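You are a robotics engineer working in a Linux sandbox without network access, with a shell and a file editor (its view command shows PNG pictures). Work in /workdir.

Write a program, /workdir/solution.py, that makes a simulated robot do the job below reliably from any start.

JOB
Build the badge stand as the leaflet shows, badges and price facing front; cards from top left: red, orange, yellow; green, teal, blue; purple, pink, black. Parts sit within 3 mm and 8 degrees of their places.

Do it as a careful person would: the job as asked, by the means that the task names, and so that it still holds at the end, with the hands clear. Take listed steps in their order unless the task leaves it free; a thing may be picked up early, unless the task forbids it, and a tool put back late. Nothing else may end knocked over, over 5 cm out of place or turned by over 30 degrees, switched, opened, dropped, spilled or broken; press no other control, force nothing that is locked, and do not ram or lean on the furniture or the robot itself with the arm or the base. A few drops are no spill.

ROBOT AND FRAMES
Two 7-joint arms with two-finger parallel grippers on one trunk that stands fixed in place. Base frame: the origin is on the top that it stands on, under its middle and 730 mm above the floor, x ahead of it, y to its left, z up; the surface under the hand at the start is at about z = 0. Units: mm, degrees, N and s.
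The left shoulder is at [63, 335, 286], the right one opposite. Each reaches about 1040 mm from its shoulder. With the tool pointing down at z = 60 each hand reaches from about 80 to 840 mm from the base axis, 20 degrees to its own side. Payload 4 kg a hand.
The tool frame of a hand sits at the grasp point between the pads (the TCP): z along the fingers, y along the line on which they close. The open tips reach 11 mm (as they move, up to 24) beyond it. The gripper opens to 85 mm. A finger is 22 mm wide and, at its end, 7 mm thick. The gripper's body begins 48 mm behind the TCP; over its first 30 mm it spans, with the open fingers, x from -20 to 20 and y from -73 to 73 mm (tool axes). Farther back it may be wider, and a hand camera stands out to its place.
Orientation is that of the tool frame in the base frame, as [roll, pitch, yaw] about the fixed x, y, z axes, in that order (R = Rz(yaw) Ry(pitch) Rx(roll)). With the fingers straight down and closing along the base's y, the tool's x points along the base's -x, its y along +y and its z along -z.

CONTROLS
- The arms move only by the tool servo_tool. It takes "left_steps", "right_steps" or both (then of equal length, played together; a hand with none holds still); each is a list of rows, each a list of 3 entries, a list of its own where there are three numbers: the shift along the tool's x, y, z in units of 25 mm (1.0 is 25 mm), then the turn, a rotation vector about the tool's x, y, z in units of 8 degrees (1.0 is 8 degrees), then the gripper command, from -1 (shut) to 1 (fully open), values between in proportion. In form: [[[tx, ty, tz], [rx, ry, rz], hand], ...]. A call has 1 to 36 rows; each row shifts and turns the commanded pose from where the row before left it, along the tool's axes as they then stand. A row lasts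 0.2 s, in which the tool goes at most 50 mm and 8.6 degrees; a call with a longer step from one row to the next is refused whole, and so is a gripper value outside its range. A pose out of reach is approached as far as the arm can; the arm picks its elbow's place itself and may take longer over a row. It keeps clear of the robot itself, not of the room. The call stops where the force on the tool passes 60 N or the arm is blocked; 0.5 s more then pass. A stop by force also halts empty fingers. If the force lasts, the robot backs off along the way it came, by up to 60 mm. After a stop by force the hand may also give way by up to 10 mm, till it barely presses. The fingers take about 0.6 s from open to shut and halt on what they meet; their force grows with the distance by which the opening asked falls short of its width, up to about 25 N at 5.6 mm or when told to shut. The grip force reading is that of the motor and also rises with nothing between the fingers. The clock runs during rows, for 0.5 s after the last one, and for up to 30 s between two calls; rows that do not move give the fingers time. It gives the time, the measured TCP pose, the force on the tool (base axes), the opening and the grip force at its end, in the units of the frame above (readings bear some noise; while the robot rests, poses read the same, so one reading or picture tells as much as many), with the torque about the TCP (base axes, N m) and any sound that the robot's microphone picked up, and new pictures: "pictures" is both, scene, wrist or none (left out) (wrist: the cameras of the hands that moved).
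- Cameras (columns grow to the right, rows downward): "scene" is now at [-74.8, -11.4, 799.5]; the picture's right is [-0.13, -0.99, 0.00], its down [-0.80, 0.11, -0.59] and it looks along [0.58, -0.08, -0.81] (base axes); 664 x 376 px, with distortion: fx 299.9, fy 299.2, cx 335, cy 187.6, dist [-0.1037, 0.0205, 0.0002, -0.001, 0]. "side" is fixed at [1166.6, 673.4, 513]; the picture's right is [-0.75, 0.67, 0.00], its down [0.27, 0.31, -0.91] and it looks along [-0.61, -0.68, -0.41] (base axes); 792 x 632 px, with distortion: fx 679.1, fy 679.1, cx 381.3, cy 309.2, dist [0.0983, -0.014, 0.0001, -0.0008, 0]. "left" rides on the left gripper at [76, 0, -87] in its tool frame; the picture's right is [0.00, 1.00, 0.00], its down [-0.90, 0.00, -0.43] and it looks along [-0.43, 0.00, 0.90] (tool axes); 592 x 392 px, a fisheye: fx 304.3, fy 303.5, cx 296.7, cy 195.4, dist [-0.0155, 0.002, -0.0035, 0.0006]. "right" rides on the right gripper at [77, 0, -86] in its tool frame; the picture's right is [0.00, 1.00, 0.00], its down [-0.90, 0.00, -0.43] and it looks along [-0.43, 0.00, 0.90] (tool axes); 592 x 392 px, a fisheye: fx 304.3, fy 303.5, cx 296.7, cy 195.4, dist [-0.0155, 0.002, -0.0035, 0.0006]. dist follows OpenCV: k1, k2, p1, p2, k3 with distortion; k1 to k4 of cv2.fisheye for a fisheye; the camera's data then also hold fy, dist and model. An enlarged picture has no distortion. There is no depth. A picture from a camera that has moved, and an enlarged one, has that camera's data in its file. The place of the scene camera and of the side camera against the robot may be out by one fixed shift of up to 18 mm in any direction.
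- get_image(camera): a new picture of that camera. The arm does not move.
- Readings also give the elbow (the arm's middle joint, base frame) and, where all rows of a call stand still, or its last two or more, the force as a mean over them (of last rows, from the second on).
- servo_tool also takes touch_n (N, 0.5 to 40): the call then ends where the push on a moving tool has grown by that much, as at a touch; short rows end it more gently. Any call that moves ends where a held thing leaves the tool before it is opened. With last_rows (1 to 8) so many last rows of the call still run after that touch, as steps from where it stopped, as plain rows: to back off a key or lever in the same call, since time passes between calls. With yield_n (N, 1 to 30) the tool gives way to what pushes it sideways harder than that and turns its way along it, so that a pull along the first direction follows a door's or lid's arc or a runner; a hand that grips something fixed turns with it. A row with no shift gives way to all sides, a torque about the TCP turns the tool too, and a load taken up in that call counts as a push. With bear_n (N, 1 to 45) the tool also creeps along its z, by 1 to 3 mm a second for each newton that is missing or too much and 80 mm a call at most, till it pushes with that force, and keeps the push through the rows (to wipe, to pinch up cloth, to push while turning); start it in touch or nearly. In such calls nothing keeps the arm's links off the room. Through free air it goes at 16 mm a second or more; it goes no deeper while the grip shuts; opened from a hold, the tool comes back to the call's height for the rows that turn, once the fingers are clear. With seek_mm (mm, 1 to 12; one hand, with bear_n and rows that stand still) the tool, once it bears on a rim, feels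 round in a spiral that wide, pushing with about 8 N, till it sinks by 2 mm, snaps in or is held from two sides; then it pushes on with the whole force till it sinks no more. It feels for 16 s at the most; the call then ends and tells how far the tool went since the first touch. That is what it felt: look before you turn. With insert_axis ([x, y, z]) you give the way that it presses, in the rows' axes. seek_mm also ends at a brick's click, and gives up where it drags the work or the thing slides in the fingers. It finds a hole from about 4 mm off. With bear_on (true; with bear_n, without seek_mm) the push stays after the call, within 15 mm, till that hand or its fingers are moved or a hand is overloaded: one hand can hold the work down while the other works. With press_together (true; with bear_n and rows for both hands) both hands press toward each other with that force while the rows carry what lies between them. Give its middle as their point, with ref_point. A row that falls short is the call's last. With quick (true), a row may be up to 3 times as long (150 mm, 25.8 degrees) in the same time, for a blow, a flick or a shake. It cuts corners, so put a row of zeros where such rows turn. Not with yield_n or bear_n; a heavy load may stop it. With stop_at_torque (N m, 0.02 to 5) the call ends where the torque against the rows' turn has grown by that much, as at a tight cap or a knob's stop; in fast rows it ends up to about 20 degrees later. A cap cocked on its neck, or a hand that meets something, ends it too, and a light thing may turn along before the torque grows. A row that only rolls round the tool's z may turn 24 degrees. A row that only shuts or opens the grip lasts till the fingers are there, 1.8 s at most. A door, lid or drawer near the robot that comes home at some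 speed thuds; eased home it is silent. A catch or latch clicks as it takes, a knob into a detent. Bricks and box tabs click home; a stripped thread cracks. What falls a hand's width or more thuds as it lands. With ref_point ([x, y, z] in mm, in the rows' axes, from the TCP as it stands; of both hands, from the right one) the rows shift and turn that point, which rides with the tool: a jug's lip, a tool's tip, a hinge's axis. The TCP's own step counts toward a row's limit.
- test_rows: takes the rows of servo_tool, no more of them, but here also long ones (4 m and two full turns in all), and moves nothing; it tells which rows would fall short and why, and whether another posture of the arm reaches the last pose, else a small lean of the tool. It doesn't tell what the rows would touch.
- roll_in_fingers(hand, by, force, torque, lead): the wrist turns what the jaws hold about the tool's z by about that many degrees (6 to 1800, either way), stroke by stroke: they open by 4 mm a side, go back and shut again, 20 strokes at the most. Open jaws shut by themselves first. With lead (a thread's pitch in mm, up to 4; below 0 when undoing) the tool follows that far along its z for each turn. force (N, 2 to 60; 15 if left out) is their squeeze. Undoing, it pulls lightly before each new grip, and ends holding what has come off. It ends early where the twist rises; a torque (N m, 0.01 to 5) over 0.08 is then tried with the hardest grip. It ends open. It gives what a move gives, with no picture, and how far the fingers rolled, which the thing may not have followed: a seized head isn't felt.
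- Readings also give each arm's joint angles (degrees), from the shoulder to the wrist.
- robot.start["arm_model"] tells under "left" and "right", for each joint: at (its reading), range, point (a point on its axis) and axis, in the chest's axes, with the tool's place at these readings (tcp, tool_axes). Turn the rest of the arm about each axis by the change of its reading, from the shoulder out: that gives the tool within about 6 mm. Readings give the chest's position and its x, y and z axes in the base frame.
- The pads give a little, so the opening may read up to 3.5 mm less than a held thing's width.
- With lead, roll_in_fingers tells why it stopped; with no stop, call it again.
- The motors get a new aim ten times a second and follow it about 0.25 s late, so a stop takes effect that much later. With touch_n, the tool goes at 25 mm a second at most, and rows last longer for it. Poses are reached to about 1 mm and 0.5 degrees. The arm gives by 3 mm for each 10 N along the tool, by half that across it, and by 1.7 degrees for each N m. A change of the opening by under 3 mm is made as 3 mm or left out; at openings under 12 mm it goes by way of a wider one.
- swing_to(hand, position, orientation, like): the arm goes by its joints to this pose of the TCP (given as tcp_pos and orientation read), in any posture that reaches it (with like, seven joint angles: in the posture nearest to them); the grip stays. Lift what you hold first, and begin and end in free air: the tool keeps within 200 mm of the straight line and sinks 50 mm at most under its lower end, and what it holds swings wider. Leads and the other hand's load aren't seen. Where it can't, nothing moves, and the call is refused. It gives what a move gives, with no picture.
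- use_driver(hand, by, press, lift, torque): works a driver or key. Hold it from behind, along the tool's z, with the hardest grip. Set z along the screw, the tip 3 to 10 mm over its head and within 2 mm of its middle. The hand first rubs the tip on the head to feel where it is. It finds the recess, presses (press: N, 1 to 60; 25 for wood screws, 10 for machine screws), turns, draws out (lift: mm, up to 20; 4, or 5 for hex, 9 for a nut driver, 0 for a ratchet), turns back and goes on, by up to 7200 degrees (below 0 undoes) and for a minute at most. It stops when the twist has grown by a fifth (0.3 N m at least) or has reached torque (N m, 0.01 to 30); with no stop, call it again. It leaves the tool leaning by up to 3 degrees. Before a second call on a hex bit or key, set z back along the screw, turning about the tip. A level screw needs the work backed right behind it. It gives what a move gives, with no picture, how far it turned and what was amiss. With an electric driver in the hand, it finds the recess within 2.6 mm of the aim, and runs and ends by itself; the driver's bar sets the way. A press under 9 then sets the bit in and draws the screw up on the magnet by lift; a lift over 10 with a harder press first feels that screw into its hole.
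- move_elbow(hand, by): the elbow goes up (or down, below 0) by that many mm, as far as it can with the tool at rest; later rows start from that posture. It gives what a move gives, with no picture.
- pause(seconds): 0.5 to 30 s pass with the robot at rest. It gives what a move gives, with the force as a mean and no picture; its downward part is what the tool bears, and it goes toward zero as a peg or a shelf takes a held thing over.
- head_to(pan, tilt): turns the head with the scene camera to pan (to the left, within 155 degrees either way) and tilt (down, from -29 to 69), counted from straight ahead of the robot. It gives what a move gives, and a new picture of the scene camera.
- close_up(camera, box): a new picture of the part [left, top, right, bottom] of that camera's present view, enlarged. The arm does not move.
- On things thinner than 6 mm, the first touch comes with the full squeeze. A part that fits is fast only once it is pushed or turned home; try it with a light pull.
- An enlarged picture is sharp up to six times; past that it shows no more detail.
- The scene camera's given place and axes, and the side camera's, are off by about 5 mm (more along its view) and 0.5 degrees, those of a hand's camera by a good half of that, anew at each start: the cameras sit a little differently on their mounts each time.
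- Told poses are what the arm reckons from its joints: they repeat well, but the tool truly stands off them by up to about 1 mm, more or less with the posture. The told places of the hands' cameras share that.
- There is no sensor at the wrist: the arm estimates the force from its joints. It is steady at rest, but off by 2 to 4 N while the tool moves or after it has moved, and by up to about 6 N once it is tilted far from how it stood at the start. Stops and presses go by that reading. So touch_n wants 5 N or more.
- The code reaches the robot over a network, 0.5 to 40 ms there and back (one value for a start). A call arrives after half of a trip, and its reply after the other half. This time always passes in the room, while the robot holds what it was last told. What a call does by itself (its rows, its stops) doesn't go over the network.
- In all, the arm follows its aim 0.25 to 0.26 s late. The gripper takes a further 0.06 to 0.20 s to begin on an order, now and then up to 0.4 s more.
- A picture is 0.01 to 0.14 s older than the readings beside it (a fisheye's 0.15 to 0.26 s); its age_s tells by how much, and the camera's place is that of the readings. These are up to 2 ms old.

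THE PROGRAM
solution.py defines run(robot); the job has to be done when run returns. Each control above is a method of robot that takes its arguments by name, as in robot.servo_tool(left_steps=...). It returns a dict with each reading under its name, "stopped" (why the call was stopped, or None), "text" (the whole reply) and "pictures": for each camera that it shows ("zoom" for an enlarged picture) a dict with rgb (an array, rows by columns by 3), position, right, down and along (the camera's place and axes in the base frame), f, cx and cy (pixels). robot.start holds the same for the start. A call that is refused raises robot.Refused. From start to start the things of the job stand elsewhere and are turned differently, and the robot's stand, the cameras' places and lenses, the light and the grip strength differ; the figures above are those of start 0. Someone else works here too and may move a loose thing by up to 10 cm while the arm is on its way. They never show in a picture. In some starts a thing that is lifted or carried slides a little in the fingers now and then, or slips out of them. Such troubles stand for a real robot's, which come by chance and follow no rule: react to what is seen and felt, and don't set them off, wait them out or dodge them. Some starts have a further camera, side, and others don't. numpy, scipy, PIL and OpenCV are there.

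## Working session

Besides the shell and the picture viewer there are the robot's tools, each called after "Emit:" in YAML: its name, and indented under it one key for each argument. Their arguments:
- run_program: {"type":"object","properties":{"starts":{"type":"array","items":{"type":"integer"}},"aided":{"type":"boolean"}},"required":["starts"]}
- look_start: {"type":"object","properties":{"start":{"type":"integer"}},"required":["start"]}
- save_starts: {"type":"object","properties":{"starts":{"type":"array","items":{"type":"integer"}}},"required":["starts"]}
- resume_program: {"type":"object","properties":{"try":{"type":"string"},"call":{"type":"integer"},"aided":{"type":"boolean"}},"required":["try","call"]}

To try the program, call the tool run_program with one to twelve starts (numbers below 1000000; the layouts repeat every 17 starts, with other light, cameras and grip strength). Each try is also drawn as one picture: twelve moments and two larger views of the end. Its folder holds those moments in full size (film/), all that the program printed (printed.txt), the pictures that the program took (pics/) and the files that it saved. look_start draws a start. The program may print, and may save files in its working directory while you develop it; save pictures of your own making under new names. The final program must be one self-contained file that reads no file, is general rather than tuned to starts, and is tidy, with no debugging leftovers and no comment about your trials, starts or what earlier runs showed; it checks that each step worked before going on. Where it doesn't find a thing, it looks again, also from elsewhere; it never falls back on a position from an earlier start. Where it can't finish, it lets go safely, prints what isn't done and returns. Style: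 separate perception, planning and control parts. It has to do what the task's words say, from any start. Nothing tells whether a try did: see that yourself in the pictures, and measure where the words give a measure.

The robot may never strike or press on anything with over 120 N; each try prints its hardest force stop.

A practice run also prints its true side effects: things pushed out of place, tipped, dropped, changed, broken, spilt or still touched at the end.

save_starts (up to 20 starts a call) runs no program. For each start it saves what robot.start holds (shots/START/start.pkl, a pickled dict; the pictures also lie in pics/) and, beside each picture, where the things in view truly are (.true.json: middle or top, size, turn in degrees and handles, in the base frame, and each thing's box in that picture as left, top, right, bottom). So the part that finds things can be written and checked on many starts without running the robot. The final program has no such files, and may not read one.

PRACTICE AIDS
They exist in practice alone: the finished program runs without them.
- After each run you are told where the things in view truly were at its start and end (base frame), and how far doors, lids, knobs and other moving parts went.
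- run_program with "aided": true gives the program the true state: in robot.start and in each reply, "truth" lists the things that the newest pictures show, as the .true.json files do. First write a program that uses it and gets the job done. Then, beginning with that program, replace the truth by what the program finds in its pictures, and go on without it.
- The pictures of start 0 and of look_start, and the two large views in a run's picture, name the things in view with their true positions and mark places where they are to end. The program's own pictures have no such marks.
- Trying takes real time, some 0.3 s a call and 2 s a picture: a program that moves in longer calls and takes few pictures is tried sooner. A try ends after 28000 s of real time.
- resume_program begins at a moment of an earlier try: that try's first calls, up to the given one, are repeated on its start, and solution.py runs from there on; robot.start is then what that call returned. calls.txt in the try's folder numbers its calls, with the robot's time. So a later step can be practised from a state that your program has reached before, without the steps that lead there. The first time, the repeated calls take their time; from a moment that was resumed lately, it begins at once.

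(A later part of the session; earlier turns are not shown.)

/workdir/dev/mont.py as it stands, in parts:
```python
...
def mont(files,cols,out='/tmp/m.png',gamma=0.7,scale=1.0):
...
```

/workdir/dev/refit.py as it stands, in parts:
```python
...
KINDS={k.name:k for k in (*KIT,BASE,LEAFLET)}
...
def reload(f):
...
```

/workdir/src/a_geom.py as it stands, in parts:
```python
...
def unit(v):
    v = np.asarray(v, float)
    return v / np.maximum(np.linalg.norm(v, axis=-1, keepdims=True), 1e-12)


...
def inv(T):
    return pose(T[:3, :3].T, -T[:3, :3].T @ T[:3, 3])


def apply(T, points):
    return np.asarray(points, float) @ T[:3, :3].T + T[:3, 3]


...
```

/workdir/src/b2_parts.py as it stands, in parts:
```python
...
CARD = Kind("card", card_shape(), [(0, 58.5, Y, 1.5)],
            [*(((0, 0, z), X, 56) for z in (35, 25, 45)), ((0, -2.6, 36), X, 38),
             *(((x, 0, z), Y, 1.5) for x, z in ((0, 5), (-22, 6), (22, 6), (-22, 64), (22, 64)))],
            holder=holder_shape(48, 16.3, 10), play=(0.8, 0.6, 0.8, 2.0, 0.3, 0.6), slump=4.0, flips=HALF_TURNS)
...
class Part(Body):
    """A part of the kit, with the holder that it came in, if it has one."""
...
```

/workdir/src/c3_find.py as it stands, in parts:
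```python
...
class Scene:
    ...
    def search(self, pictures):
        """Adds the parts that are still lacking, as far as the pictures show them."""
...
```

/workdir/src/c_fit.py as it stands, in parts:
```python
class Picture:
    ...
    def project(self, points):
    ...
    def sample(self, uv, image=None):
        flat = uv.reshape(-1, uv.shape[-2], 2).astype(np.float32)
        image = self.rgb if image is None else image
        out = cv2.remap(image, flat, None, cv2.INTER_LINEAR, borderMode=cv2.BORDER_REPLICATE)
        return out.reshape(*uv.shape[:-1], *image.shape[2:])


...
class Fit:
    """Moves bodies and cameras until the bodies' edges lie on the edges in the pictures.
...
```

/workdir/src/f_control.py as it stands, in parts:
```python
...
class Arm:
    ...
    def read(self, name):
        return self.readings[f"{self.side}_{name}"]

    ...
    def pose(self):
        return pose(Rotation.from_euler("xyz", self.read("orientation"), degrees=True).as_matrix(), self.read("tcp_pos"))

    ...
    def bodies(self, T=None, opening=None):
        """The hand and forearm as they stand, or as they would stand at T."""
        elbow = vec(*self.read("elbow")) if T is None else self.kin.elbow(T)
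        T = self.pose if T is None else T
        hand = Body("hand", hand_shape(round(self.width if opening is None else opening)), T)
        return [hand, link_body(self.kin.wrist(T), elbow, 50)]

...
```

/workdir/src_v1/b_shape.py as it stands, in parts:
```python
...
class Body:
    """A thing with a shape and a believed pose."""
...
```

```bash
cd /workdir && cat src/g_job.py dev/trace.py dev/refit.py dev/viz.py dev/tr.sh dev/stat.py dev/mont.py
```

```text
class Builder:
    """Builds the stand with both arms: one works while the other watches."""

    def __init__(self, robot):
        readings = dict(robot.start)
        self.arms = [Arm(robot, side, readings) for side in HANDS]
        self.scene = None
        self.steps = []

    @property
    def seats(self):
        return [seat for step in self.steps for seat in step]

    def other(self, arm):
        return self.arms[arm is self.arms[0]]

    def picture(self, arm, points=None):
        return arm.picture([body for each in self.arms for body in each.bodies()], points)

    # ---- getting about ----

    def obstacles(self):
        return self.scene.bodies(*(arm.load for arm in self.arms)) if self.scene else []

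    def reach(self, arm, *goals, rest=3):
        """Takes the arm to the first of the goals that it can get to, and returns that goal, or None."""
        for goal in goals:
            moves = passage(arm, self.other(arm), goal, self.obstacles())
            if moves is not None and not any(mover.journey(path, rest) for mover, path in moves if path):
                return goal
        return None

    def travel(self, arm, *goals, rest=3):
        """Like reach, but if no goal can be had, it puts the arm's posture right and insists."""
        goal = self.reach(arm, *goals, rest=rest)
        if goal is None:
            for each in (self.other(arm), arm):
                self.reach(each, parked(each), rest=0)
            arm.swing(parked(arm))
            goal = self.reach(arm, *goals, rest=rest)
        if goal is None:
            raise Trouble(f"the {arm.side} arm finds no way")
        return goal

    # ---- looking round ----

    def sweep(self, stations):
        pictures = []
        for arm in self.arms:
            for x, y, z, heading in stations:
                self.reach(arm, arm.kin.eased(shift(x, arm.sign * y, z) @ tool_down(arm.sign * heading)))
                pictures.append(self.picture(arm))
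            self.travel(arm, parked(arm), rest=0)
        return pictures

    def survey(self):
        """Finds the base and all the parts, looking again from elsewhere for what is lacking."""
        for arm in self.arms:
            arm.swing(parked(arm))
        pictures = []
        for stations in SWEEPS:
            pictures += self.sweep(stations)
            self.scene = self.scene or self.set_scene(pictures)
            for _ in range(3 if self.scene else 0):
                self.scene.search(pictures)
                complete = not self.scene.lacking()
                self.inspect_sheets()
                if not self.scene.lacking():
                    self.scene.name_cards()
                    return
                if not complete:
                    break
        raise Trouble("not all parts are to be seen")

    def set_scene(self, pictures):
        """Finds the base and calibrates the hand cameras on it."""
        mounts = [arm.mount for arm in self.arms]
        base = find_base(pictures, mounts)
        if base is None:
            return None
        close = []
        for arm in self.arms:
            for heading, dip in ((-90, 70), (180, 85), (90, 80)):
                T = look_pose(base.pose[:3, 3], 290, arm.sign * heading, dip)
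                if arm.kin.reaches(T) and self.reach(arm, T) is not None:
                    close.append(self.picture(arm, apply(base.pose, BASE.shape.corners * 1.15)))
            self.travel(arm, parked(arm), rest=0)
        calibrate(base, pictures + close, mounts)
        self.steps = leaflet_steps(base)
        return Scene(base, pictures)

    def inspect_sheets(self):
        """Looks at the faces of the cards and the slate, and gives up those that can't be made out."""
        for sheet in self.scene.of(CARD, SLATE):
            for swing in (0, 25, -25, 180):
                unread = [part for part in self.scene.of(CARD, SLATE) if part.tint is None]
                if sheet not in unread:
                    break
                toward = sheet.pose[:3, 1] * np.sign(-sheet.pose[0, 1])
                near = [part for part in unread if gap(part.pose, sheet.pose)[0] < (120 if swing == 0 else 1)]
                points = np.vstack([part.corners() for part in near])
                target = (points.min(0) + points.max(0)) / 2
                heading = math.degrees(math.atan2(toward[1], toward[0])) + swing
                arm = self.arms[int(target[1] < 0)]
                poses = viewpoints(arm, target, self.scene.bodies(), [], heading + vec(0, 15, -15, 180),
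                                   (52, 62), (280, 220))
                if self.reach(arm, *poses) is not None:
                    picture = self.picture(arm, points)
                    for part in near:
                        self.scene.inspect(part, picture)
            if sheet in self.scene.parts and sheet.tint is None:
                self.scene.parts.remove(sheet)

    def look_round(self, target, radius):
        """Close-ups of the surroundings of the target from several sides."""
        pictures = []
        for arm, poses in ring_of_views(self.arms, target, self.obstacles(), 7).items():
            for T in poses:
                arm.opening = 85.0
                if self.reach(arm, T) is not None:
                    pictures.append(self.picture(arm, target + radius * np.vstack([np.eye(3)[:2], -np.eye(3)[:2], Z / 2])))
        return pictures

    def find_again(self, part, seat):
        """Looks for a mislaid part where it was last known to be, and then farther off."""
        usual = [part.pose, seat.rest(), *(holder.pose for holder in part.holders)]
        last, radius = vec(*part.middle[:2], min(part.middle[2], 100) / 2), 130 + part.kind.foot[1, 0]
        for offset in (0 * X, 200 * Y, -200 * Y, 170 * X, -200 * X):
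            pictures = self.look_round(last + offset, radius)
            if len(pictures) > 2 and self.scene.recover(part, pictures, usual, (last + offset, radius)):
                return
        raise Trouble(f"the {part.name} is not to be seen")

    # ---- one part ----

    def fill(self, seat):
        """Builds a part into the seat, starting afresh whenever it turns out to be somewhere else."""
        for _ in range(TRIES):
            try:
                self.install(self.fetch(seat), seat)
                return
            except Mislaid as trouble:
                print(f"{trouble}; looking for it")
                self.find_again(trouble.part, seat)
                if seat.take(trouble.part):
                    return
        raise Trouble(f"the {seat.name} could not be built in")

    def fetch(self, seat):
        """Picks up a part for the seat and returns the grip on it."""
        built = [each.part for each in self.seats]
        parts = [part for part in self.scene.parts if seat.suits(part) and part not in built]
        twins = [each for each in self.seats if each is not seat and not each.part and each.suits(parts[0])]
        grip = choose_part(self.arms, parts, seat, twins[0] if twins else None, self.scene)
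        if grip is None:
            raise Trouble(f"there is no grip for the {seat.name}")
        grip.part.pose = grip.part.pose @ turn(Z, grip.spin)
        self.pick(grip, seat)
        return grip

    def post(self, grip, at, companions=()):
        """Puts the other arm where it can watch the gripped part at that pose; returns the places that would do."""
        observer = self.other(grip.arm)
        observer.opening = 85.0
        passing = [grip.at(raised(T, 60)) for T in (at, grip.part.pose)]
        places = lookouts(observer, grip, at, companions, passing, self.scene.bodies(grip.part))
        return [self.travel(observer, *places), *places]

    def sight(self, grip, watched):
        """Measures the part that is about to be picked up; tells whether it is still there."""
        part = grip.part
        points = part.corners()
        pictures = [self.picture(grip.arm, points)]
        trial = part.moved(part.pose)
        free = {trial: (1.5, 1.5, 0.8, 1.5, 0.1, 1) if part.stands else (2, 2, 0.8, 0.4, 0.2, 0.6)}
        if watched:
            pictures.append(self.picture(self.other(grip.arm), points))
            free[pictures[1].stance] = STANCE_DOUBT
        there = Fit(pictures, [trial], free, self.scene.bodies(part)).grade(trial) > BORNE_OUT
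        if there:
            part.pose = trial.pose
        return there

    def pick(self, grip, seat):
        """Takes hold of the part and lifts it clear.  A part that lies loose is watched up to the last moment."""
        arm, part = grip.arm, grip.part
        loose = not part.stands
        if loose:
            self.post(grip, part.pose)
        at = grip.at(part.gripped)
        clear = part.bounds()[1][2] - at[2, 3] + fingertip(grip.width) + 10
        arm.opening = grip.opening
        hover = arm.kin.eased(backed(at, clear + (40 if loose else 20)))
        self.travel(arm, hover)
        try:
            if loose and arm.move([arm.kin.eased(backed(at, clear), 4)], 3, pace=5, touch_n=8):
                raise Mislaid(part, "is in the fingers' way")
            if not self.sight(grip, loose):
                raise Mislaid(part, "is not where it was")
            at = grip.at(part.gripped)
            if arm.move([arm.kin.eased(backed(at, clear), 4)], 0, pace=15) or \
                    arm.move([backed(at, min(clear, LIFT)), at], 1, pace=5, touch_n=8):
                raise Mislaid(part, "is in the fingers' way")
            if not arm.clasp(grip.width, grip.delicate) or not (part.holders or self.sight(grip, True)):
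                raise Mislaid(part, "is not rightly between the fingers")
            self.post(grip, seat.goal(LOW_HOVER), seat.carriers())
            arm.take(part, squared(inv(arm.pose) @ part.gripped, inv(grip.tool)))
            if arm.move([raised(arm.aim, LIFT)], 0, pace=5):
                raise Mislaid(part, "does not come up")
        except Mislaid:
            arm.load = None
            arm.grip(grip.opening)
            arm.move([backed(arm.aim, LIFT / 2), hover], pace=10)
            raise

    def install(self, grip, seat):
        """Carries the held part to its seat, sets it in, lets go and checks that it sits."""
        arm, part = grip.arm, grip.part
        self.travel(arm, seat.goal(HIGH_HOVER) @ inv(arm.hold))
        places = self.post(grip, seat.goal(LOW_HOVER), seat.carriers())
        for attempt in range(8):
            if not self.line_up(arm, seat):
                places = [place for place in places if gap(place, self.other(arm).pose)[0] > 60] or places
                self.travel(self.other(arm), *places)
            elif self.press_home(arm, seat, attempt):
                break
            else:
                arm.move([raised(arm.pose, LOW_HOVER + 3 - seat.height(part))], 3, pace=4)
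        else:
            self.set_down(arm)
            raise Mislaid(part, "did not go in")
        self.release(arm, grip.opening)
        part.pose = seat.rest()
        if not self.measure(arm, seat, part, [(part.pose, seat.kind.play)]) or not seat.take(part):
            raise Mislaid(part, "does not seem to sit right")

    def measure(self, worker, seat, part, guesses):
        """Measures the part against what carries it, with both hand cameras; tells whether they show it.

        The guesses, each a pose and how unsure it is, are tried until one is plainly right.
        """
        own, second = (self.picture(arm, seat.scope(part)) for arm in (worker, self.other(worker)))
        bodies, stance, best = [part, *seat.carriers()], second.stance.pose, (0.0, [])
        for guess, spread in guesses:
            trials, second.stance.pose = [part.moved(guess), *(body.moved(body.pose) for body in bodies[1:])], stance
            free = dict(zip([second.stance, *trials], [STANCE_DOUBT, spread, *(body.kind.play for body in bodies[1:])]))
            fit = Fit([own, second], trials, free, self.scene.bodies(*bodies), starts=40)
            grade = min(fit.grade(trials[0]), *(fit.support(trial) + 0.25 for trial in trials[1:]))
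            best = max(best, (grade, trials), key=lambda result: result[0])
            if grade > 0.72:
                break
        for body, trial in zip(bodies, best[1] if best[0] > BORNE_OUT else []):
            body.pose = trial.pose
        return best[0] > BORNE_OUT

    def line_up(self, arm, seat):
        """Brings the held part right over its seat, even if it slid in the fingers; tells whether it could be seen."""
        part = arm.load
        for attempt in range(5):
            arm.check_load()
            spread = doubt_in_hand(arm.hold, (0.4 if attempt else 1.0) * np.array(HOLD_DOUBT))
            slid = [(raised(part.pose, -by), doubt_in_hand(arm.hold, SLID_DOUBT)) for by in (4, 10)]
            if not self.measure(arm, seat, part, [(part.pose, spread), *slid]):
                return False
            arm.hold = inv(arm.pose) @ part.pose
            miss = np.abs(apply(inv(seat.goal(LOW_HOVER)) @ part.pose, seat.kind.foot) - seat.kind.foot)
            if attempt and (miss.max(0) < (1.0, 1.0, 1.5)).all():
                break
            arm.creep(seat.goal(LOW_HOVER) @ inv(arm.hold))
        return True

    def press_home(self, arm, seat, attempt):
        """Lowers the part into its seat, on later attempts feeling about for the mouth; tells whether it is home."""
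        part, back, depth = arm.load, inv(arm.hold), seat.kind.depth
        entry = [seat.goal(h) for h in (2.4, 1.2, 0, -1, -2, -3)]
        if attempt:
            entry[2:5] = [seat.goal(0.6 - 0.16 * i) @ turn(Z, 68.75 * i + 40 * attempt) @ shift(y=1.2 * (i % 2))
                          @ turn(Z, -68.75 * i - 40 * attempt) for i in range(21)]
        arm.follow([T @ back for T in entry], 2, touch_n=8 if attempt else 6)
        if seat.height(part) > -1.8:
            return False
        for touch in (6, 10):
            heights = np.arange(-depth - 0.2, seat.height(part) - 0.5, 1.5)[::-1]
            arm.follow([seat.goal(h) @ back for h in heights], 2, touch_n=touch)
            if seat.height(part) + depth < 1.2:
                return True
        return seat.height(part) + depth < 4

    def release(self, arm, opening):
        """Takes the pressure off, opens the fingers and draws them clear."""
        arm.move([raised(arm.pose, 1.0)], 1)
        part, arm.load = arm.load, None
        arm.grip(opening)
        clear = part.bounds()[1][2] - arm.pose[2, 3] + fingertip(opening) + 12
        arm.move([raised(arm.aim, min(clear, LIFT)), arm.kin.eased(raised(arm.aim, clear), 6)], 3, pace=10)

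    def set_down(self, arm):
        """Lowers the held part onto a free patch of the mat, or else onto what is below it, and lets go."""
        self.reach(arm, *resting_places(arm, self.scene))
        arm.move([raised(arm.aim, -arm.load.bounds()[0][2] - 5)], 1, pace=4, touch_n=6)
        self.release(arm, min(arm.width + 12, 85))

    # ---- the whole job ----

    def build(self):
        for seat in self.seats:
            if seat.part is None:
                self.fill(seat)

    def stand_clear(self):
        """Lets go of whatever is still held, and takes both hands away."""
        for arm in sorted(self.arms, key=lambda arm: arm.load is None):
            with contextlib.suppress(Trouble):
                if arm.load is not None:
                    self.set_down(arm)
            self.reach(arm, parked(arm))


TRIES = 6
SWEEPS = (((520, 290, 250, -90), (640, 110, 250, -90), (690, 230, 250, 180), (530, 210, 250, 180)),
          ((420, 330, 270, -45), (650, 380, 230, -135), (420, 100, 330, -90), (720, 60, 200, 135)))


def run(robot):
    builder = Builder(robot)
    try:
        builder.survey()
        builder.build()
    except Trouble as trouble:
        print(trouble)
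    builder.stand_clear()


import time as _time, pickle as _pickle, traceback as _tb
np.set_printoptions(suppress=True,precision=2,linewidth=250)
_log=open('trace.txt','w');_n=[0];_calls=[0];_b=[None]
def _say(*a):
    print(f'[{_calls[0]} t={_b[0].arms[0].readings["t"]:.0f}]' if _b[0] else '',*a,file=_log,flush=True)
def _overlay(pic,fit):
    im=np.clip((pic.rgb[...,::-1]/255.)**.8*255,0,255).astype(np.uint8).copy()
    for p in fit.sets:
        if p.picture is not pic: continue
        for a,c,mt in zip(*pic_ends(p),p.match):
            m=(a+c)/2;a=m+(a-m)*.4;c=m+(c-m)*.4
            cv2.line(im,tuple(int(v) for v in a*16),tuple(int(v) for v in c*16),(255,0,255) if mt>.3 else (255,255,0),1,cv2.LINE_AA,4)
    return np.pad(im,((0,592-im.shape[0]),(0,0),(0,0)))
def pic_ends(p): return p.ends
def _kn(b): return next((k.name for k in (*KIT,BASE) if k.shape is b.shape),b.name)
_F=Fit.__init__
def _finit(self,pictures,bodies,free,others=(),starts=24):
    quiet=type(self) is not Fit or len(pictures)>3
    if not quiet:
        before={b:b.pose.copy() for b in free}
        st=dict(pics=[dict(data=p.data,stance=p.stance.pose.copy(),mount=p.mount.pose.copy(),screens=[(s.shape.boxes,s.pose) for s in p.screens]) for p in pictures],
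                bodies=[(_kn(b),b.pose.copy(),free.get(b)) for b in bodies],stances=[free.get(p.stance) for p in pictures],
                others=[(getattr(b,'kind',b).name,b.pose.copy(),b.shape.boxes) for b in others if b not in bodies])
    _F(self,pictures,bodies,free,others,starts)
    if quiet: return
    _n[0]+=1
    _pickle.dump(st,open(f'f{_n[0]:03d}.pkl','wb'))
    cv2.imwrite(f'f{_n[0]:03d}.jpg',np.hstack([_overlay(p,self) for p in pictures]),[1,88])
    _say(f'  fit{_n[0]}',' | '.join(f'{b.name[:6]} s={self.support(b):.2f}/{self.shown(b)} x={self.support(b,X):.2f} z={self.support(b,Z):.2f}'+(f' d={untwist(inv(before[b])@b.pose)}' if b in before and i==0 else '') for i,b in enumerate(bodies)),
         *[f'st={untwist(inv(before[p.stance])@p.stance.pose)[:3]}' for p in pictures if p.stance in before])
Fit.__init__=_finit
_P=Picture.__init__
def _pinit(self,data,mount=None,screens=()):
    _P(self,data,mount,screens);self.data=data
    if _b[0]: _calls[0]+=1
Picture.__init__=_pinit
_C=Arm.call
def _call(self,action,**k):
    _calls[0]+=1;r=_C(self,action,**k)
    if 'by' in k or 'like' in k: _say('  ELBOW' if 'by' in k else '  SWING',self.side,np.array(self.read('joint angles')).round(0),self.kin.posture(self.pose).round(0))
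    if r: _say('  call',self.side,'stop:',r and r[:60],'pos',self.pose[:3,3],'F',np.array(self.read('ft_force')),'w',self.read('gripper_width'))
    t=self.readings.get('text','')
    for l in t.splitlines():
        if any(w in l.lower() for w in('sound','heard','thud','click','short','microphone')): _say('  text:',l[:200])
    return r
Arm.call=_call
def _wrap(cls,name,post=None,pre=None):
    f=getattr(cls,name)
    def w(self,*a,**k):
        if pre: pre(self,*a,**k)
        try: r=f(self,*a,**k)
        except Trouble as e:
            _say('TROUBLE in',name,type(e).__name__,e);raise
        if post: post(self,r,*a,**k)
        return r
    setattr(cls,name,w)
_wrap(Builder,'__init__',lambda s,r,*a:_b.__setitem__(0,s))
_wrap(Builder,'survey',lambda s,r:_say('SURVEY',[untwist(a.mount.pose) for a in s.arms],s.scene.base.pose[:3,3],' '.join(f'{p.name}({p.pose[0,3]:.0f},{p.pose[1,3]:.0f},{p.pose[2,3]:.0f},{yaw_of(p.pose):.0f})' for p in s.scene.parts)))
_wrap(Builder,'fill',pre=lambda s,seat:(_snapshot(s,f'seat{s.seats.index(seat):02d}'),_say('SEAT',seat.name)),post=lambda s,r,seat:_say('DONE',seat.name,untwist(inv(seat.rest())@seat.part.pose) if seat.part else None,_true_near(seat.part) if seat.part else ''))
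_wrap(Builder,'pick',pre=lambda s,g,*a:_say(' pick',g.arm.side,g.part.pose[:3,3],'tool',g.tool[:3,3],'lean',round(180-tilt_of(g.at(g.part.gripped))),'w',g.width,'open',g.opening),
      post=lambda s,r,g,*a:_say('  held w',g.arm.read('gripper_width'),'f',g.arm.read('finger_force'),'J',np.array(g.arm.read('joint angles')).round(0)))
_wrap(Builder,'measure',lambda s,r,w,seat,part,*a,**k:_say('   err',r,untwist(inv(seat.goal(0))@part.pose)))
_wrap(Builder,'press_home',lambda s,r,a,seat,n:_say('  pressed',n,r,untwist(inv(seat.goal(0))@a.load.pose) if a.load else None,'F',np.array(a.read('ft_force'))))
_wrap(Builder,'reach',lambda s,r,a,*g,**k:r is None and _say('  NOREACH',a.side,len(g)))
_wrap(Builder,'install');_wrap(Builder,'set_down',pre=lambda s,a:_say(' SETDOWN'))
_wrap(Builder,'find_again',pre=lambda s,p,seat:(_snapshot(s,f'lost{_calls[0]}',(s.scene.parts.index(p),s.seats.index(seat))),_say(' LOOKING for',p.name,p.pose[:3,3],f'lost{_calls[0]}')),post=lambda s,r,p,seat:_say(' FOUND',p.name,p.middle,'x',p.pose[:3,0],'z',p.pose[:3,2],_true_near(p)))
def _pics(pics): return [dict(data=p.data,stance=p.stance.pose.copy(),mount=p.mount.pose.copy(),screens=[(x.shape.boxes,x.pose) for x in p.screens]) for p in pics]
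def _state(S): return dict(base=S.base.pose,mat=(S.mat.shape.boxes,S.mat.pose),fixtures=[f.pose for f in S.fixtures],
        parts=[(p.kind.name,p.name,p.pose,[h.pose for h in p.holders],p.tint,p.portrait) for p in S.parts])
def _scene(st):
    K={k.name:k for k in KIT};S=Scene.__new__(Scene);S.base=Part(BASE,st['base']);S.mistaken=[];S.parts=[]
    sh=Shape();sh.boxes=st['mat'][0];S.mat=Body('mat',sh,st['mat'][1]);S.ground=[S.mat,Body('table',block((-200,-1000,-40),(1200,1000,0)),np.eye(4))]
    S.fixtures=[Part(LEAFLET,T) for T in st['fixtures']]
    for k,n,T,hs,tint,por in st['parts']:
        p=Part(K[k],T);p.name,p.tint,p.portrait=n,tint,por
        for h,H in zip(p.holders,hs): h.pose=H
        S.parts.append(p)
    return S
def _snapshot(s,name,lost=None):
    r=s.arms[0].robot
    _pickle.dump(dict(scene=_state(s.scene),call=_calls[0],lost=lost,seats=[s.scene.parts.index(x.part) if x.part else None for x in s.seats],
        arms=[(a.aim,a.opening,a.mount.pose) for a in s.arms],readings={k:v for k,v in s.arms[0].readings.items() if k not in('pictures','truth')},
        start={k:(v if k!='pictures' else {c:v[c] for c in HANDS}) for k,v in r.start.items() if k!='truth'}),open(name+'.pkl','wb'))
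def _restore(robot,st):
    class R:
        start=st['start'];Refused=getattr(robot,'Refused',None)
        def __getattr__(s,n): return getattr(robot,n)
    b=Builder(R());b.arms[0].readings.update(st['readings']);b.scene=_scene(st['scene']);b.steps=leaflet_steps(b.scene.base);_calls[0]=st['call']
    for x,i in zip(b.seats,st['seats']): x.part=None if i is None else b.scene.parts[i]
    for a,(aim,op,m) in zip(b.arms,st['arms']): a.aim,a.opening,a.mount.pose=aim,op,m
    return b
def _dump_recover(S,p,pics,usual,region):
    _pickle.dump(dict(scene=_state(S),part=S.parts.index(p),pics=_pics(pics),usual=usual,region=region,truth=dict(_truth.get('all',{}))),open(f'rec{_calls[0]}.pkl','wb'))
_wrap(Scene,'recover',lambda s,r,*a:_say('  recover',r),_dump_recover)
_truth={}
def _dump_search(s,pics):
    _pickle.dump(dict(base=s.base.pose,pics=[dict(data=p.data,stance=p.stance.pose.copy(),mount=p.mount.pose.copy(),screens=[(x.shape.boxes,x.pose) for x in p.screens]) for p in pics]),open('search.pkl','wb'))
_wrap(Scene,'search',lambda s,r,pics:_say('SEARCH lacking',s.lacking(),len(pics)),_dump_search)
_wrap(Scene,'inspect',lambda s,r,p,pic:_say('   inspect',p.name,p.pose[:2,3],round(yaw_of(p.pose)),p.tint,'' if p in s.parts else 'MISTAKEN'))
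class _Spy:
    def __init__(s,r): s.r=r;s.start=r.start;s.Refused=r.Refused
    def __getattr__(s,n):
        f=getattr(s.r,n)
        def g(**k):
            out=f(**k);_truth['now']=out.get('truth') or _truth.get('now')
            if n in('close_up','get_image'):
                for t in out.get('truth') or []: _truth.setdefault('all',{})[t['name']]=t
            return out
        return g
def _true_near(p):
    c=p.corners().mean(0);ts=_truth.get('now') or []
    if isinstance(ts,dict): ts=[t for v in ts.values() for t in (v['things'] if isinstance(v,dict) else v)]
    ts=[t for t in ts if 'centre' in t]
    if not ts: return ''
    t=min(ts,key=lambda t:np.linalg.norm(c-t['centre']));return f"TRUE {t['name']} {t['centre']} yaw {t['yaw']} tilt {t['tilt']} z {t.get('foot_top_z')}"
_run=run
def run(robot):
    t=_time.time()
    try: _run(_Spy(robot))
    except Exception: _say(_tb.format_exc());print(_tb.format_exc()[-600:])
    _say('END real',round(_time.time()-t),'cpu',round(_time.process_time()))
import pickle,sys,numpy as np
sys.path.insert(0,'/workdir/dev');from viz import *
g=load(*'a_geom b_shape b2_parts c_fit c2_search c3_find d_kin e_plan f_control g_job'.split());globals().update(g)
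np.set_printoptions(suppress=True,precision=2,linewidth=200)
KINDS={k.name:k for k in (*KIT,BASE,LEAFLET)}
def boxed(name,boxes,at):
    s=Shape();s.boxes=boxes;return Body(name,s,at)
def reload(f):
    st=pickle.load(open(f,'rb'));pics=[];free={}
    for p,sp in zip(st['pics'],st['stances']):
        q=Picture(p['data'],Body('m',None,p['mount']),[boxed('screen',b,T) for b,T in p['screens']]);q.stance.pose=p['stance'];pics.append(q)
        if sp is not None: free[q.stance]=sp
    bodies=[]
    for n,T,sp in st['bodies']:
        b=Part(KINDS[n],T);bodies.append(b)
        if sp is not None: free[b]=sp
    others=[boxed(n,b,T) for n,T,b in st['others']]
    return pics,bodies,free,others
import cv2,numpy as np,sys
sys.path.insert(0,'/workdir/dev');from mont import mont
ALL='a_geom b_shape b2_parts c_fit c2_search c3_find d_kin e_plan f_control g_job'.split()
def load(*names):
    g={}
    exec(''.join(open(f'/workdir/src/{n}.py').read() for n in names),g);return g
def overlay(g,pic,bodies,others=(),label='',up=1):
    im=np.clip(pic.rgb[...,::-1],0,255).astype(np.uint8).copy()
    if up>1: im=cv2.resize(im,None,fx=up,fy=up,interpolation=cv2.INTER_CUBIC)
    for b in bodies:
        p=g['Probes'](pic,b,list(bodies)+list(others))
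        for a,c in zip(*p.ends):
            m=(a+c)/2;a=m+(a-m)*.5;c=m+(c-m)*.5
            cv2.line(im,tuple(int(v) for v in ((a+.5)*up-.5)*16),tuple(int(v) for v in ((c+.5)*up-.5)*16),(255,0,255),1,cv2.LINE_AA,4)
    cv2.putText(im,label,(5,22),0,.7,(0,255,255),2)
    return im
#!/bin/bash
# tr.sh run from to
awk -v a="$2" -v b="$3" '{n=$1; gsub(/\[/,"",n); if (n+0>=a && n+0<=b) print}' /workdir/runs/$1/trace.txt | cut -c1-${4:-230}
import sys,glob,re,collections
for f in sorted(glob.glob(f'/workdir/runs/{sys.argv[1]}_*/trace.txt')):
    out=[];seat=None
    for l in open(f):
        if ' SEAT ' in l: seat=l.split('SEAT ')[1].strip();out.append([seat,''])
        m=re.search(r'pressed (\d) (\w+) \[\s*(\S+)\s+(\S+)\s+(\S+)',l)
        if m: out[-1][1]+=('+' if m[2]=='True' else f'({float(m[5]):.0f})')
        if 'err False' in l: out[-1][1]+='?'
        if 'LOOKING' in l: out[-1][1]+='L'
    print(f.split('/')[-2],len(out),'; '.join(f'{a}:{b[:60]}' for a,b in out if b!='+'))
import sys,cv2,numpy as np
def mont(files,cols,out='/tmp/m.png',gamma=0.7,scale=1.0):
    ims=[cv2.imread(f) if isinstance(f,str) else f for f in files]
    h=max(i.shape[0] for i in ims);w=max(i.shape[1] for i in ims)
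    ims=[np.pad(i,((0,h-i.shape[0]),(0,w-i.shape[1]),(0,0))) for i in ims]
    while len(ims)%cols: ims.append(np.zeros_like(ims[0]))
    m=np.vstack([np.hstack(ims[i:i+cols]) for i in range(0,len(ims),cols)])
    m=((m/255.)**gamma*255).astype(np.uint8)
    if scale!=1: m=cv2.resize(m,None,fx=scale,fy=scale,interpolation=cv2.INTER_AREA)
    cv2.imwrite(out,m)
if __name__=='__main__': mont(sys.argv[2:],int(sys.argv[1]))
```

```bash
cd /workdir && ls runs | tail -30; ls runs/014_start18 | head -30; ls runs/014_start18 | wc -l; ls runs/014_start18/pics | wc -l; cat dev/t_plan.py; du -sh runs; df -h /workdir | tail -1
```

```text
011_start12
011_start4
011_start6
011_start8
011_start9
012_start1
013_start0
013_start1
013_start12
013_start13
013_start14
013_start16
013_start2
013_start20
013_start3
013_start4
013_start5
013_start8
014_start17
014_start18
014_start19
014_start21
014_start22
014_start23
014_start24
014_start26
014_start28
014_start30
014_start31
014_start32
calls.txt
f001.jpg
f001.pkl
f002.jpg
f002.pkl
f003.jpg
f003.pkl
f004.jpg
f004.pkl
f005.jpg
f005.pkl
f006.jpg
f006.pkl
f007.jpg
f007.pkl
f008.jpg
f008.pkl
f009.jpg
f009.pkl
f010.jpg
f010.pkl
f011.jpg
f011.pkl
f012.jpg
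f012.pkl
f013.jpg
f013.pkl
f014.jpg
f014.pkl
f015.jpg
212
322
import pickle,sys,time,json,numpy as np,glob
sys.path.insert(0,'dev');from viz import *
g=load(*ALL);globals().update(g)
np.set_printoptions(suppress=True,precision=1,linewidth=200)
class R: pass
def world(st):
    r=R();r.start=pickle.load(open(f'shots/{st}/start.pkl','rb'));b=Builder(r)
    things={}
    for f in glob.glob(f'shots/{st}/pics/*.true.json'):
        for t in json.load(open(f))['things']: things[(t['name'],tuple(t['centre']))]=t
    dx=[t for t in things.values() if 'cheek' in t['name']][0]['centre'][0]-725
    S=Scene.__new__(Scene);S.base=Part(BASE,upright(569+dx,15,29,0));S.parts=[];S.fixtures=[Part(LEAFLET,upright(385+min(dx,0)*.7,-100,3,88)@turn(X,-29))]
    S.mat=Body('mat',block((-165,-380,0),(165,380,9)),shift(595+dx,0));S.ground=[S.mat,Body('table',block((-200,-1000,-40),(1200,1000,0)),np.eye(4))]
    for t in things.values():
        n=t['name'];k=CHEEK if 'cheek' in n else RAIL if 'plain' in n else DRILLED if 'drill' in n else POST if 'dowel' in n else HEADER if 'header' in n else SLATE if 'slate' in n else CARD if 'card' in n else None
        if k is None: continue
        p=Part(k,upright(t['centre'][0]-3*(k is CARD),t['centre'][1],t['foot_top_z'][0],-90 if k is CHEEK else t['yaw']))
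        if k is CARD:p.name=n.replace(' badge','')
        S.parts.append(p)
    for n,x,y in(('pink',563,320),('black',613,320),('red',563,220),('orange',663,220),('green',613,220),('teal',513,220),('purple',463,220),('yellow',463,320),('blue',513,320)):
        if not any(p.name==n+' card' for p in S.parts): p=Part(CARD,upright(x-3+dx,y,9,90));p.name=n+' card';S.parts.append(p)
    b.scene=S;b.steps=leaflet_steps(S.base);fake(b);return b
def put(a,T,w=85):
    a.aim=T;a.readings[a.side+'_tcp_pos']=T[:3,3];a.readings[a.side+'_orientation']=Rotation.from_matrix(T[:3,:3]).as_euler('xyz',degrees=True);a.readings[a.side+'_elbow']=a.kin.elbow(T);a.readings[a.side+'_gripper_width']=w
def fake(b):
    for a in b.arms:
        put(a,parked(a))
        def mv(path,rest=0,a=a,**k):
            if path: put(a,path[-1],a.width if a.load else a.opening);a.tops=max(T[2,3] for T in path);a.check_load()
        def clasp(w,d,a=a): put(a,a.aim,w);return True
        def grip(o,a=a): a.opening=o;put(a,a.aim,o)
        a.move=a.journey=mv;a.clasp=clasp;a.grip=grip;a.swing=lambda T,a=a:(print('SWING'),put(a,T,a.width))
    b.sight=lambda *a:True;b.measure=lambda *a:True
    def press(arm,seat,n):
        o=b.other(arm);hd=lambda T:round(math.degrees(math.atan2(-T[1,0],-T[0,0])))
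        at=arm.bodies()+o.bodies();part=arm.load;views=[arm.view(arm.aim,at),o.view(o.aim,at)]
        d=Forecast(views,[part,*seat.carriers()],{part:doubt_in_hand(arm.hold,HOLD_DOUBT),views[1].stance:STANCE_DOUBT},b.scene.bodies()).doubt(part,seat.kind.foot)
        b.note=f'{arm.side:6s} tool={inv(arm.hold)[:3,3]} lean={180-tilt_of(arm.aim):.0f} hd={hd(arm.aim)} | look {(o.aim@CAMERA_MOUNT)[:3,3]-seat.goal()[:3,3]} {hd(o.aim)} doubt {d:.2f}'
        arm.move([seat.goal()@inv(arm.hold)]);return True
    b.press_home=press
if __name__=='__main__':
  for st in map(int,sys.argv[1:]):
    b=world(st);S=b.scene;print('start',st,S.lacking())
    for seat in b.seats:
        t=time.time()
        try: b.fill(seat);print(f'{seat.name:12s}',b.note,f'{time.time()-t:.1f}')
        except Trouble as e: print(seat.name,'TROUBLE',e);break
8.1G	runs
/dev/vda        252G  9.5G   72G  12% /
```

View /workdir/start0/pics/000_scene.png

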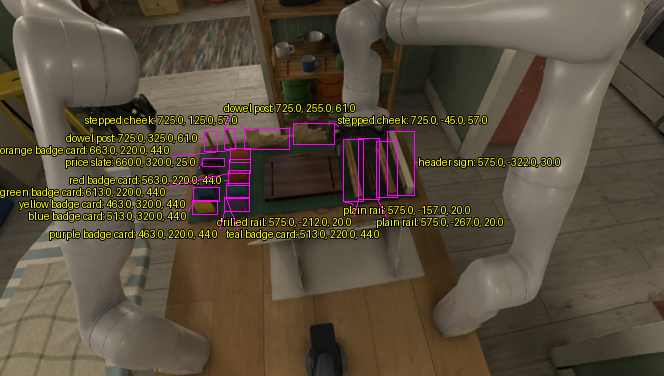

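```bash
cd /workdir && grep -n -B1 inspect runs/014_start28/trace.txt | cut -c1-200 | head -50; cat /tmp/t.py
```

```text
8-[40 t=121]   fit1 card s=0.94/32 x=0.92 z=0.90 d=[ 0.26  0.01  0.02  0.34 -0.07 -0.79] | holder s=0.89/9 x=0.66 z=0.89
9:[40 t=121]    inspect card [558.97 219.77] 90 [0.98 0.39 0.39] 
10-[40 t=121]   fit2 card s=0.76/43 x=0.87 z=0.58 d=[ 0.06  1.05  0.18  1.22 -0.04  1.04] | holder s=0.83/12 x=0.79 z=0.79
11:[40 t=121]    inspect card [660.22 220.27] 90 [0.97 0.58 0.3 ] 
12-[40 t=121]   fit3 card s=0.93/34 x=0.92 z=0.89 d=[-0.25  0.22  0.02  0.2  -0.07  0.31] | holder s=0.88/8 x=0.50 z=0.88
13:[40 t=121]    inspect card [559.68 319.94] -90 [1.02 0.79 0.98] 
14-[40 t=121]   fit4 card s=0.81/40 x=0.87 z=0.68 d=[-0.35  0.05  0.02  0.12 -0.01  0.3 ] | holder s=0.78/13 x=0.60 z=0.85
15:[40 t=121]    inspect card [609.51 219.98] 90 [0.51 0.8  0.55] 
16-[40 t=121]   fit5 card s=0.78/39 x=0.77 z=0.77 d=[-0.2   0.05 -0.05  0.72  0.01 -1.09] | holder s=0.84/13 x=0.69 z=0.86
17:[40 t=121]    inspect card [609.39 320.02] 90 [0.25 0.25 0.28] 
18-[40 t=121]   fit6 card s=0.91/29 x=0.89 z=0.87 d=[ 0.03  0.64  0.06 -0.16 -0.08 -0.19] | holder s=0.50/0 x=0.50 z=0.50
19:[40 t=121]    inspect card [458.59 219.38] 91 [0.61 0.45 0.8 ] 
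20-[40 t=121]   fit7 card s=0.86/31 x=0.81 z=0.88 d=[ 0.41  0.22 -0.08  0.4  -0.07 -0.46] | holder s=0.50/0 x=0.50 z=0.50
21:[40 t=121]    inspect card [508.77 219.54] 91 [0.34 0.72 0.77] 
22-[40 t=121]   fit8 card s=0.88/29 x=0.85 z=0.87 d=[-0.02 -0.02 -0.09  0.11 -0.08 -0.31] | holder s=0.50/0 x=0.50 z=0.50
23:[40 t=121]    inspect card [509.79 319.86] 90 [0.4  0.57 0.96] 
24-[42 t=124]   fit9 card s=0.79/42 x=0.90 z=0.64 d=[-0.74 -0.62  0.09  0.25  0.02 -0.02] | holder s=0.83/10 x=0.64 z=0.84
25:[42 t=124]    inspect card [460.3 319.3] 90 [1.33 1.14 0.43] 
26-[44 t=127]   fit10 price  s=0.64/30 x=0.72 z=0.59 d=[-0.98 -0.25  0.59  1.17 -0.01  0.4 ] | holder s=0.86/10 x=0.84 z=0.80
27:[44 t=127]    inspect price slate [659.39 319.52] 90 None 
28-[46 t=129]   fit11 price  s=0.61/33 x=0.69 z=0.58 d=[ 0.17 -0.42 -0.   -0.03 -0.02 -0.24] | holder s=0.82/9 x=0.75 z=0.80
29:[46 t=129]    inspect price slate [659.81 319.7 ] 90 None 
30-[48 t=132]   fit12 price  s=0.71/38 x=0.89 z=0.64 d=[ 0.33  0.81 -0.06  0.48  0.03  0.18] | holder s=0.81/14 x=0.74 z=0.76
31:[48 t=132]    inspect price slate [659.   320.02] 90 [0.22 0.23 0.24] 
import sys,glob,re;sys.path.insert(0,'dev')
from refit import *
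ims=[];rows=[]
def portrait(sheet,pic,others):
    w,f,top=np.abs(sheet.shape.corners[:8]).max(0)
    s=np.sign(apply(inv(sheet.pose),pic.pose[:3,3])[1])
    pts=apply(sheet.pose,np.stack(np.broadcast_arrays(np.arange(-w,w,.5)[None]*-s,s*f,np.arange(top,0,-.5)[:,None]),-1))
    return pic.sample(pic.project(pts)),s
for run in ('014_start28','014_start18'):
  for l in open(f'runs/{run}/trace.txt'):
    m=re.search(r'fit(\d+) (card|price|\w+ ca?|\w+ ) +s=',l)
    if not m: continue
    pics,bodies,free,others=reload(f'runs/{run}/f{int(m[1]):03d}.pkl')
    if bodies[0].kind not in(CARD,SLATE): continue
    Fit(pics,bodies,free,others,starts=8)
    p=pics[-1];e=unit(apply(inv(bodies[0].pose),p.pose[:3,3])-bodies[0].kind.middle)
    if abs(e[1])<.3: continue
    im,s=portrait(bodies[0],p,others)
    ims.append(np.clip(im[...,::-1],0,255).astype(np.uint8))
    if len(ims)%40==0: break
mont(ims,10,gamma=1)
```

```bash
cd /workdir && python3 - <<'E'
import re
s=open('dev/refit.py').read()
s=s.replace("b=Part(KINDS[n],T);bodies.append(b)","b=Part(KINDS[n],T) if n in KINDS else Body(n,bodies[0].kind.holder,T);bodies.append(b)")
open('dev/refit.py','w').write(s)
E
python3 /tmp/t.py
```

```text
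(no output)
```

View /tmp/m.png

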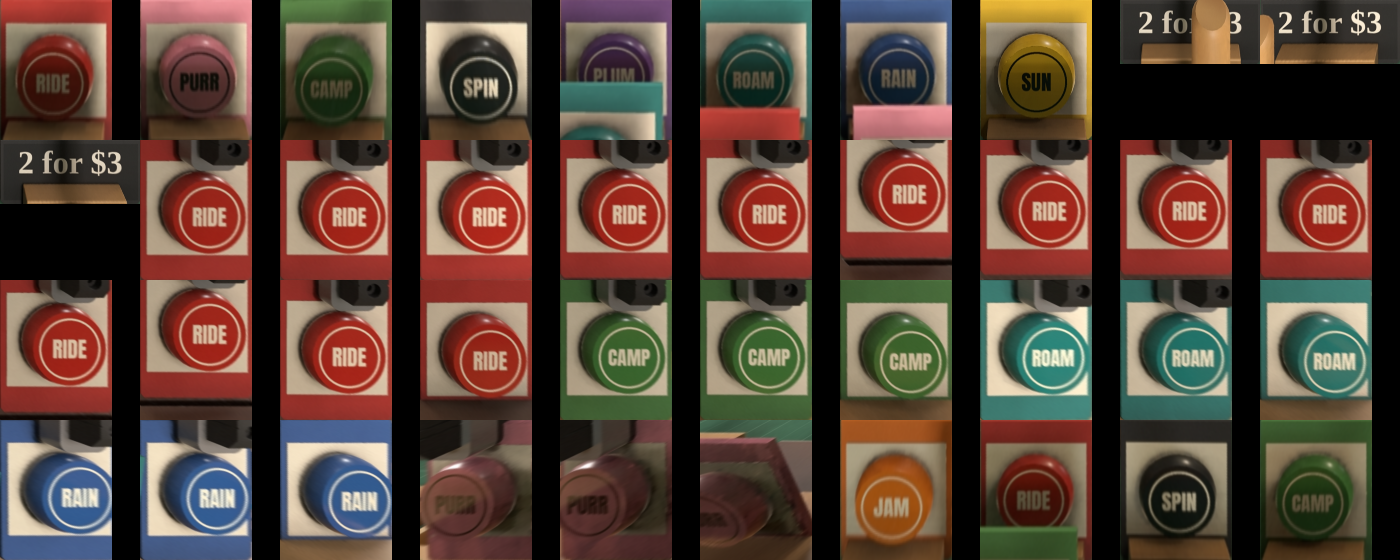

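```bash
cd /workdir && python3 dev/stat.py 014; python3 dev/stat.py 013; grep -E "SEAT|pressed|err |DONE" runs/014_start18/trace.txt | cut -c1-190 | sed -n 1,200p | grep -E -A5 "SEAT (left cheek|low rail|red card|left dowel|header|price)" | head -60; tail -1 runs/014_start18/trace.txt
```

```text
014_start17 5 right cheek:(-0)+; top rail:L
014_start18 18 
014_start19 1 left cheek:L
014_start21 18 right cheek:(-0)+; middle rail:L+; top rail:+L+; price slate:(-3)+
014_start22 15 top rail:L+; left dowel:LLL
014_start23 4 right cheek:(-0)+; low rail:L(-6)(-6)(-6)(-6)(-6)(-6)(-6)(-5)L+; middle rail:LLLLLL
014_start24 18 right cheek:(-1)(-1)(-0)(-1)(-0)(-1)(-0)(-0)L+; price slate:????+?L
014_start26 15 left cheek:(-0)+; right cheek:(-0)+; left dowel:L
014_start28 13 red card:(-0)+; teal card:L+; pink card:L+?LLLLL
014_start30 17 pink card:L+; header:(-8)(0)(0)(0)(0)(0)(0)(0)L(1)(1)(1)(1)(1)(1)(1)(1)L(1)(1)(1)
014_start31 18 left cheek:(-0)+
014_start32 15 purple card:L+; left dowel:L
013_start0 5 left cheek:(0)+; top rail:LL
013_start1 9 green card:
013_start12 17 right cheek:(0)+; top rail:L+; blue card:L+; right dowel:L+; header:
013_start13 9 right cheek:(0)+; red card:L+; orange card:L+; green card:
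013_start14 2 right cheek:L
013_start16 6 left cheek:(0)+; red card:L
013_start2 9 left cheek:(-0)(0)+; green card:
013_start20 11 left cheek:(0)+; blue card:?
013_start3 9 left cheek:(-0)+; right cheek:(-0)(0)(0)+; red card:L+; green card:
013_start4 2 left cheek:(0)+; right cheek:L
013_start5 12 teal card:L+; blue card:L+; purple card:
013_start8 17 red card:L+; orange card:L+; green card:L+; pink card:L+; right dowel:L+; header:
[44 t=126] SEAT left cheek
[55 t=151]    err True [ 1.99  1.46 12.27  0.1  -0.03  0.41]
[58 t=154]    err True [ 1.1  -0.27  3.89  0.03 -0.06 -0.06]
[61 t=156]    err True [ 0.69 -0.17  4.31 -0.01 -0.08 -0.05]
[63 t=161]   pressed 0 True [  0.24  -0.27 -10.96  -0.01   0.02  -0.05] F [ 0.9 -0.1 -0.6]
[68 t=165]    err True [  0.3   -0.23 -10.92  -0.1   -0.02  -0.06]
--
[92 t=210] SEAT low rail
[108 t=243]    err True [ 0.71 -0.03 11.96 -0.54 -0.34  0.2 ]
[111 t=247]    err True [ 0.19  0.29  4.46 -0.02  0.08  0.24]
[113 t=251]   pressed 0 True [ -0.33  -0.37 -10.84  -0.12  -0.02  -0.26] F [0.1 0.2 1.7]
[118 t=255]    err True [ -0.07  -0.26 -10.91  -0.35  -0.01  -0.18]
[118 t=255] DONE low rail [-0.07 -0.26  0.09 -0.35 -0.01 -0.18] TRUE plain rail [606.0, 15.0, 53.0] yaw 90.0 tilt 0 z [42.0, 64.0]
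--
[165 t=324] SEAT red card
[175 t=344]    err True [-0.55 -0.51 11.85 -1.13  0.48  0.02]
[178 t=347]    err True [ 0.48 -0.12  4.12 -0.56 -0.28 -0.06]
[180 t=351]   pressed 0 True [ -0.06   0.47 -10.39   0.04   0.12   0.03] F [-1.1  1.3  2. ]
[185 t=355]    err True [  0.31   0.13 -10.55   3.27  -0.19  -0.1 ]
[185 t=355] DONE red card [ 0.31  0.16  0.44 -0.73 -0.19 -0.09] TRUE red badge card [519.0, -46.0, 148.0] yaw 90.0 tilt 6 z [113.0, 183.0]
--
[341 t=584] SEAT left dowel
[351 t=605]    err True [ 0.5   0.51 11.25  0.89  0.07 -0.41]
[354 t=608]    err True [-0.05  0.69  4.02  0.51 -0.14  0.  ]
[356 t=613]   pressed 0 True [  0.19   0.29 -16.09   0.01  -0.04   0.  ] F [0.2 0.3 1.5]
[361 t=617]    err True [  0.28   0.34 -15.72   0.24  -0.13   0.02]
[361 t=617] DONE left dowel [ 0.28  0.34  0.28  0.24 -0.13  0.02] TRUE dowel post [512.0, -98.0, 160.0] yaw 90.0 tilt 0 z [108.0, 212.0]
--
[382 t=656] SEAT header
[399 t=694]    err True [ 0.89  0.67 11.91  0.2  -0.01 -0.14]
[402 t=697]    err True [-0.24  0.25  4.18  0.2   0.05 -0.1 ]
[404 t=702]   pressed 0 True [ -0.06   0.2  -15.72  -0.3    0.05   0.4 ] F [-0.7 -0.3  0.6]
[409 t=706]    err True [ -0.29   0.21 -15.43   0.34  -0.01   0.35]
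[409 t=706] DONE header [-0.29  0.21  0.57  0.34 -0.01  0.35] TRUE header sign [513.0, 16.0, 217.0] yaw -90.0 tilt 0 z [196.0, 238.0]
[409 t=706] SEAT price slate
[419 t=729]    err True [ 0.63 -0.2  11.25 -0.5  -0.27 -0.09]
[422 t=732]    err True [-0.91 -0.12  3.16 -0.67 -0.41 -0.3 ]
[425 t=738]   pressed 0 True [-1.14  1.02 -9.34 -0.07  0.19 -0.19] F [ 0.3 -1.2 -1.8]
[430 t=742]    err True [-0.43  0.09 -8.52 -0.03 -0.09  0.14]
[430 t=742] DONE price slate [-0.43  0.09  0.48 -0.03 -0.09  0.14] TRUE price slate [645.0, 16.0, 36.0] yaw 90.0 tilt 0 z [20.0, 52.0]
[432 t=751] END real 1703 cpu 131
```

```bash
cd /workdir && cat > /tmp/t.py <<'E'
import sys,glob,re;sys.path.insert(0,'dev')
from refit import *
for f in (13,14,15):
    pics,bodies,free,others=reload(f'runs/014_start18/f{f:03d}.pkl')
    for p in pics: print(p.size,p.focal,p.centre,p.lens,p.stance.pose[:3,2],p.stance.pose[:3,3])
# panel + badge geometry: median portrait from frontal close-ups
acc=[]
for run in ('014_start18','014_start31','014_start21'):
  for l in open(f'runs/{run}/trace.txt'):
    m=re.search(r'fit(\d+) (\w+ ca?r?|\w+ |orange|yellow|purple) +s=',l)
    if not m: continue
    pics,bodies,free,others=reload(f'runs/{run}/f{int(m[1]):03d}.pkl')
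    if bodies[0].kind is not CARD or len(pics)<2 or len(bodies)<2: continue
    b=bodies[0];Fit(pics,bodies,free,others,starts=8)
    p=pics[-1];e=unit(apply(inv(b.pose),p.pose[:3,3])-b.kind.middle)
    if e[1]>-.4 or b.pose[2,3]<bodies[1].pose[2,3]+23: continue
    pts=apply(b.pose,np.stack(np.broadcast_arrays(np.arange(-32,32,.125)[None],-.75,np.arange(74,-4,-.125)[:,None]),-1))
    im=p.sample(p.project(pts));g_=np.sqrt(sum((x**2).sum(-1) for x in np.gradient(np.log(im+20),axis=(0,1))))
    acc.append((im,g_))
    if len(acc)%8==0: break
print(len(acc))
G=np.median([a[1] for a in acc],0)
from scipy.signal import find_peaks
r=G[(74-20)*8:(74-15)*8].mean(0);print('x',[-32+i/8 for i in find_peaks(r,height=r.max()*.25)[0]])
c=G[:,(32-23)*8:(32-19)*8].mean(1);print('z',[74-i/8 for i in find_peaks(c,height=c.max()*.25)[0]])
mont([np.clip(acc[i][0][...,::-1],0,255).astype(np.uint8) for i in (0,len(acc)//2)]+[cv2.cvtColor(np.clip(G/G.max()*400,0,255).astype(np.uint8),8)],3,gamma=.8)
E
python3 /tmp/t.py
```

```text
[592. 592.] [673.6 673.6] [271.8 192.1] None [ 0.43 -0.   -0.9 ] [442.9 -82.8 205.7]
[592. 592.] [891.1 891.1] [332.6 346.2] None [ 0.    0.89 -0.45] [ 559.  -343.4  218.5]
[592. 592.] [675.4 675.4] [273.3 191.7] None [ 0.43 -0.   -0.9 ] [442.5 -82.7 206.1]
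[592. 592.] [890.5 890.5] [332.4 346.6] None [ 0.    0.89 -0.45] [ 559.  -343.4  218.5]
[592. 592.] [812.4 812.4] [272.4 253.5] None [ 0.43  0.   -0.9 ] [442.5 -83.1 236.2]
[592. 592.] [890.5 890.5] [332.8 370.6] None [ 0.    0.89 -0.45] [ 559.  -343.4  218.5]
24
x [np.float64(-29.625), np.float64(-28.125), np.float64(-24.875), np.float64(-7.125), np.float64(-5.75), np.float64(-5.125), np.float64(-4.5), np.float64(-3.75), np.float64(-1.625), np.float64(-0.875), np.float64(-0.625), np.float64(-0.375), np.float64(1.5), np.float64(2.125), np.float64(2.875), np.float64(3.25), np.float64(3.625), np.float64(3.875), np.float64(4.25), np.float64(4.875), np.float64(5.125), np.float64(5.625), np.float64(6.25), np.float64(6.625), np.float64(7.125), np.float64(7.375), np.float64(7.75), np.float64(8.0), np.float64(8.5), np.float64(8.75), np.float64(9.125), np.float64(9.375), np.float64(9.75), np.float64(10.0), np.float64(10.5), np.float64(10.875), np.float64(11.75), np.float64(12.0), np.float64(12.25), np.float64(12.625), np.float64(13.125), np.float64(14.125), np.float64(14.5), np.float64(14.875), np.float64(15.75), np.float64(17.375), np.float64(17.75), np.float64(18.375), np.float64(18.75), np.float64(19.25), np.float64(19.5), np.float64(25.625), np.float64(27.875)]
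z [np.float64(71.125), np.float64(59.125), np.float64(12.5), np.float64(0.0)]
```

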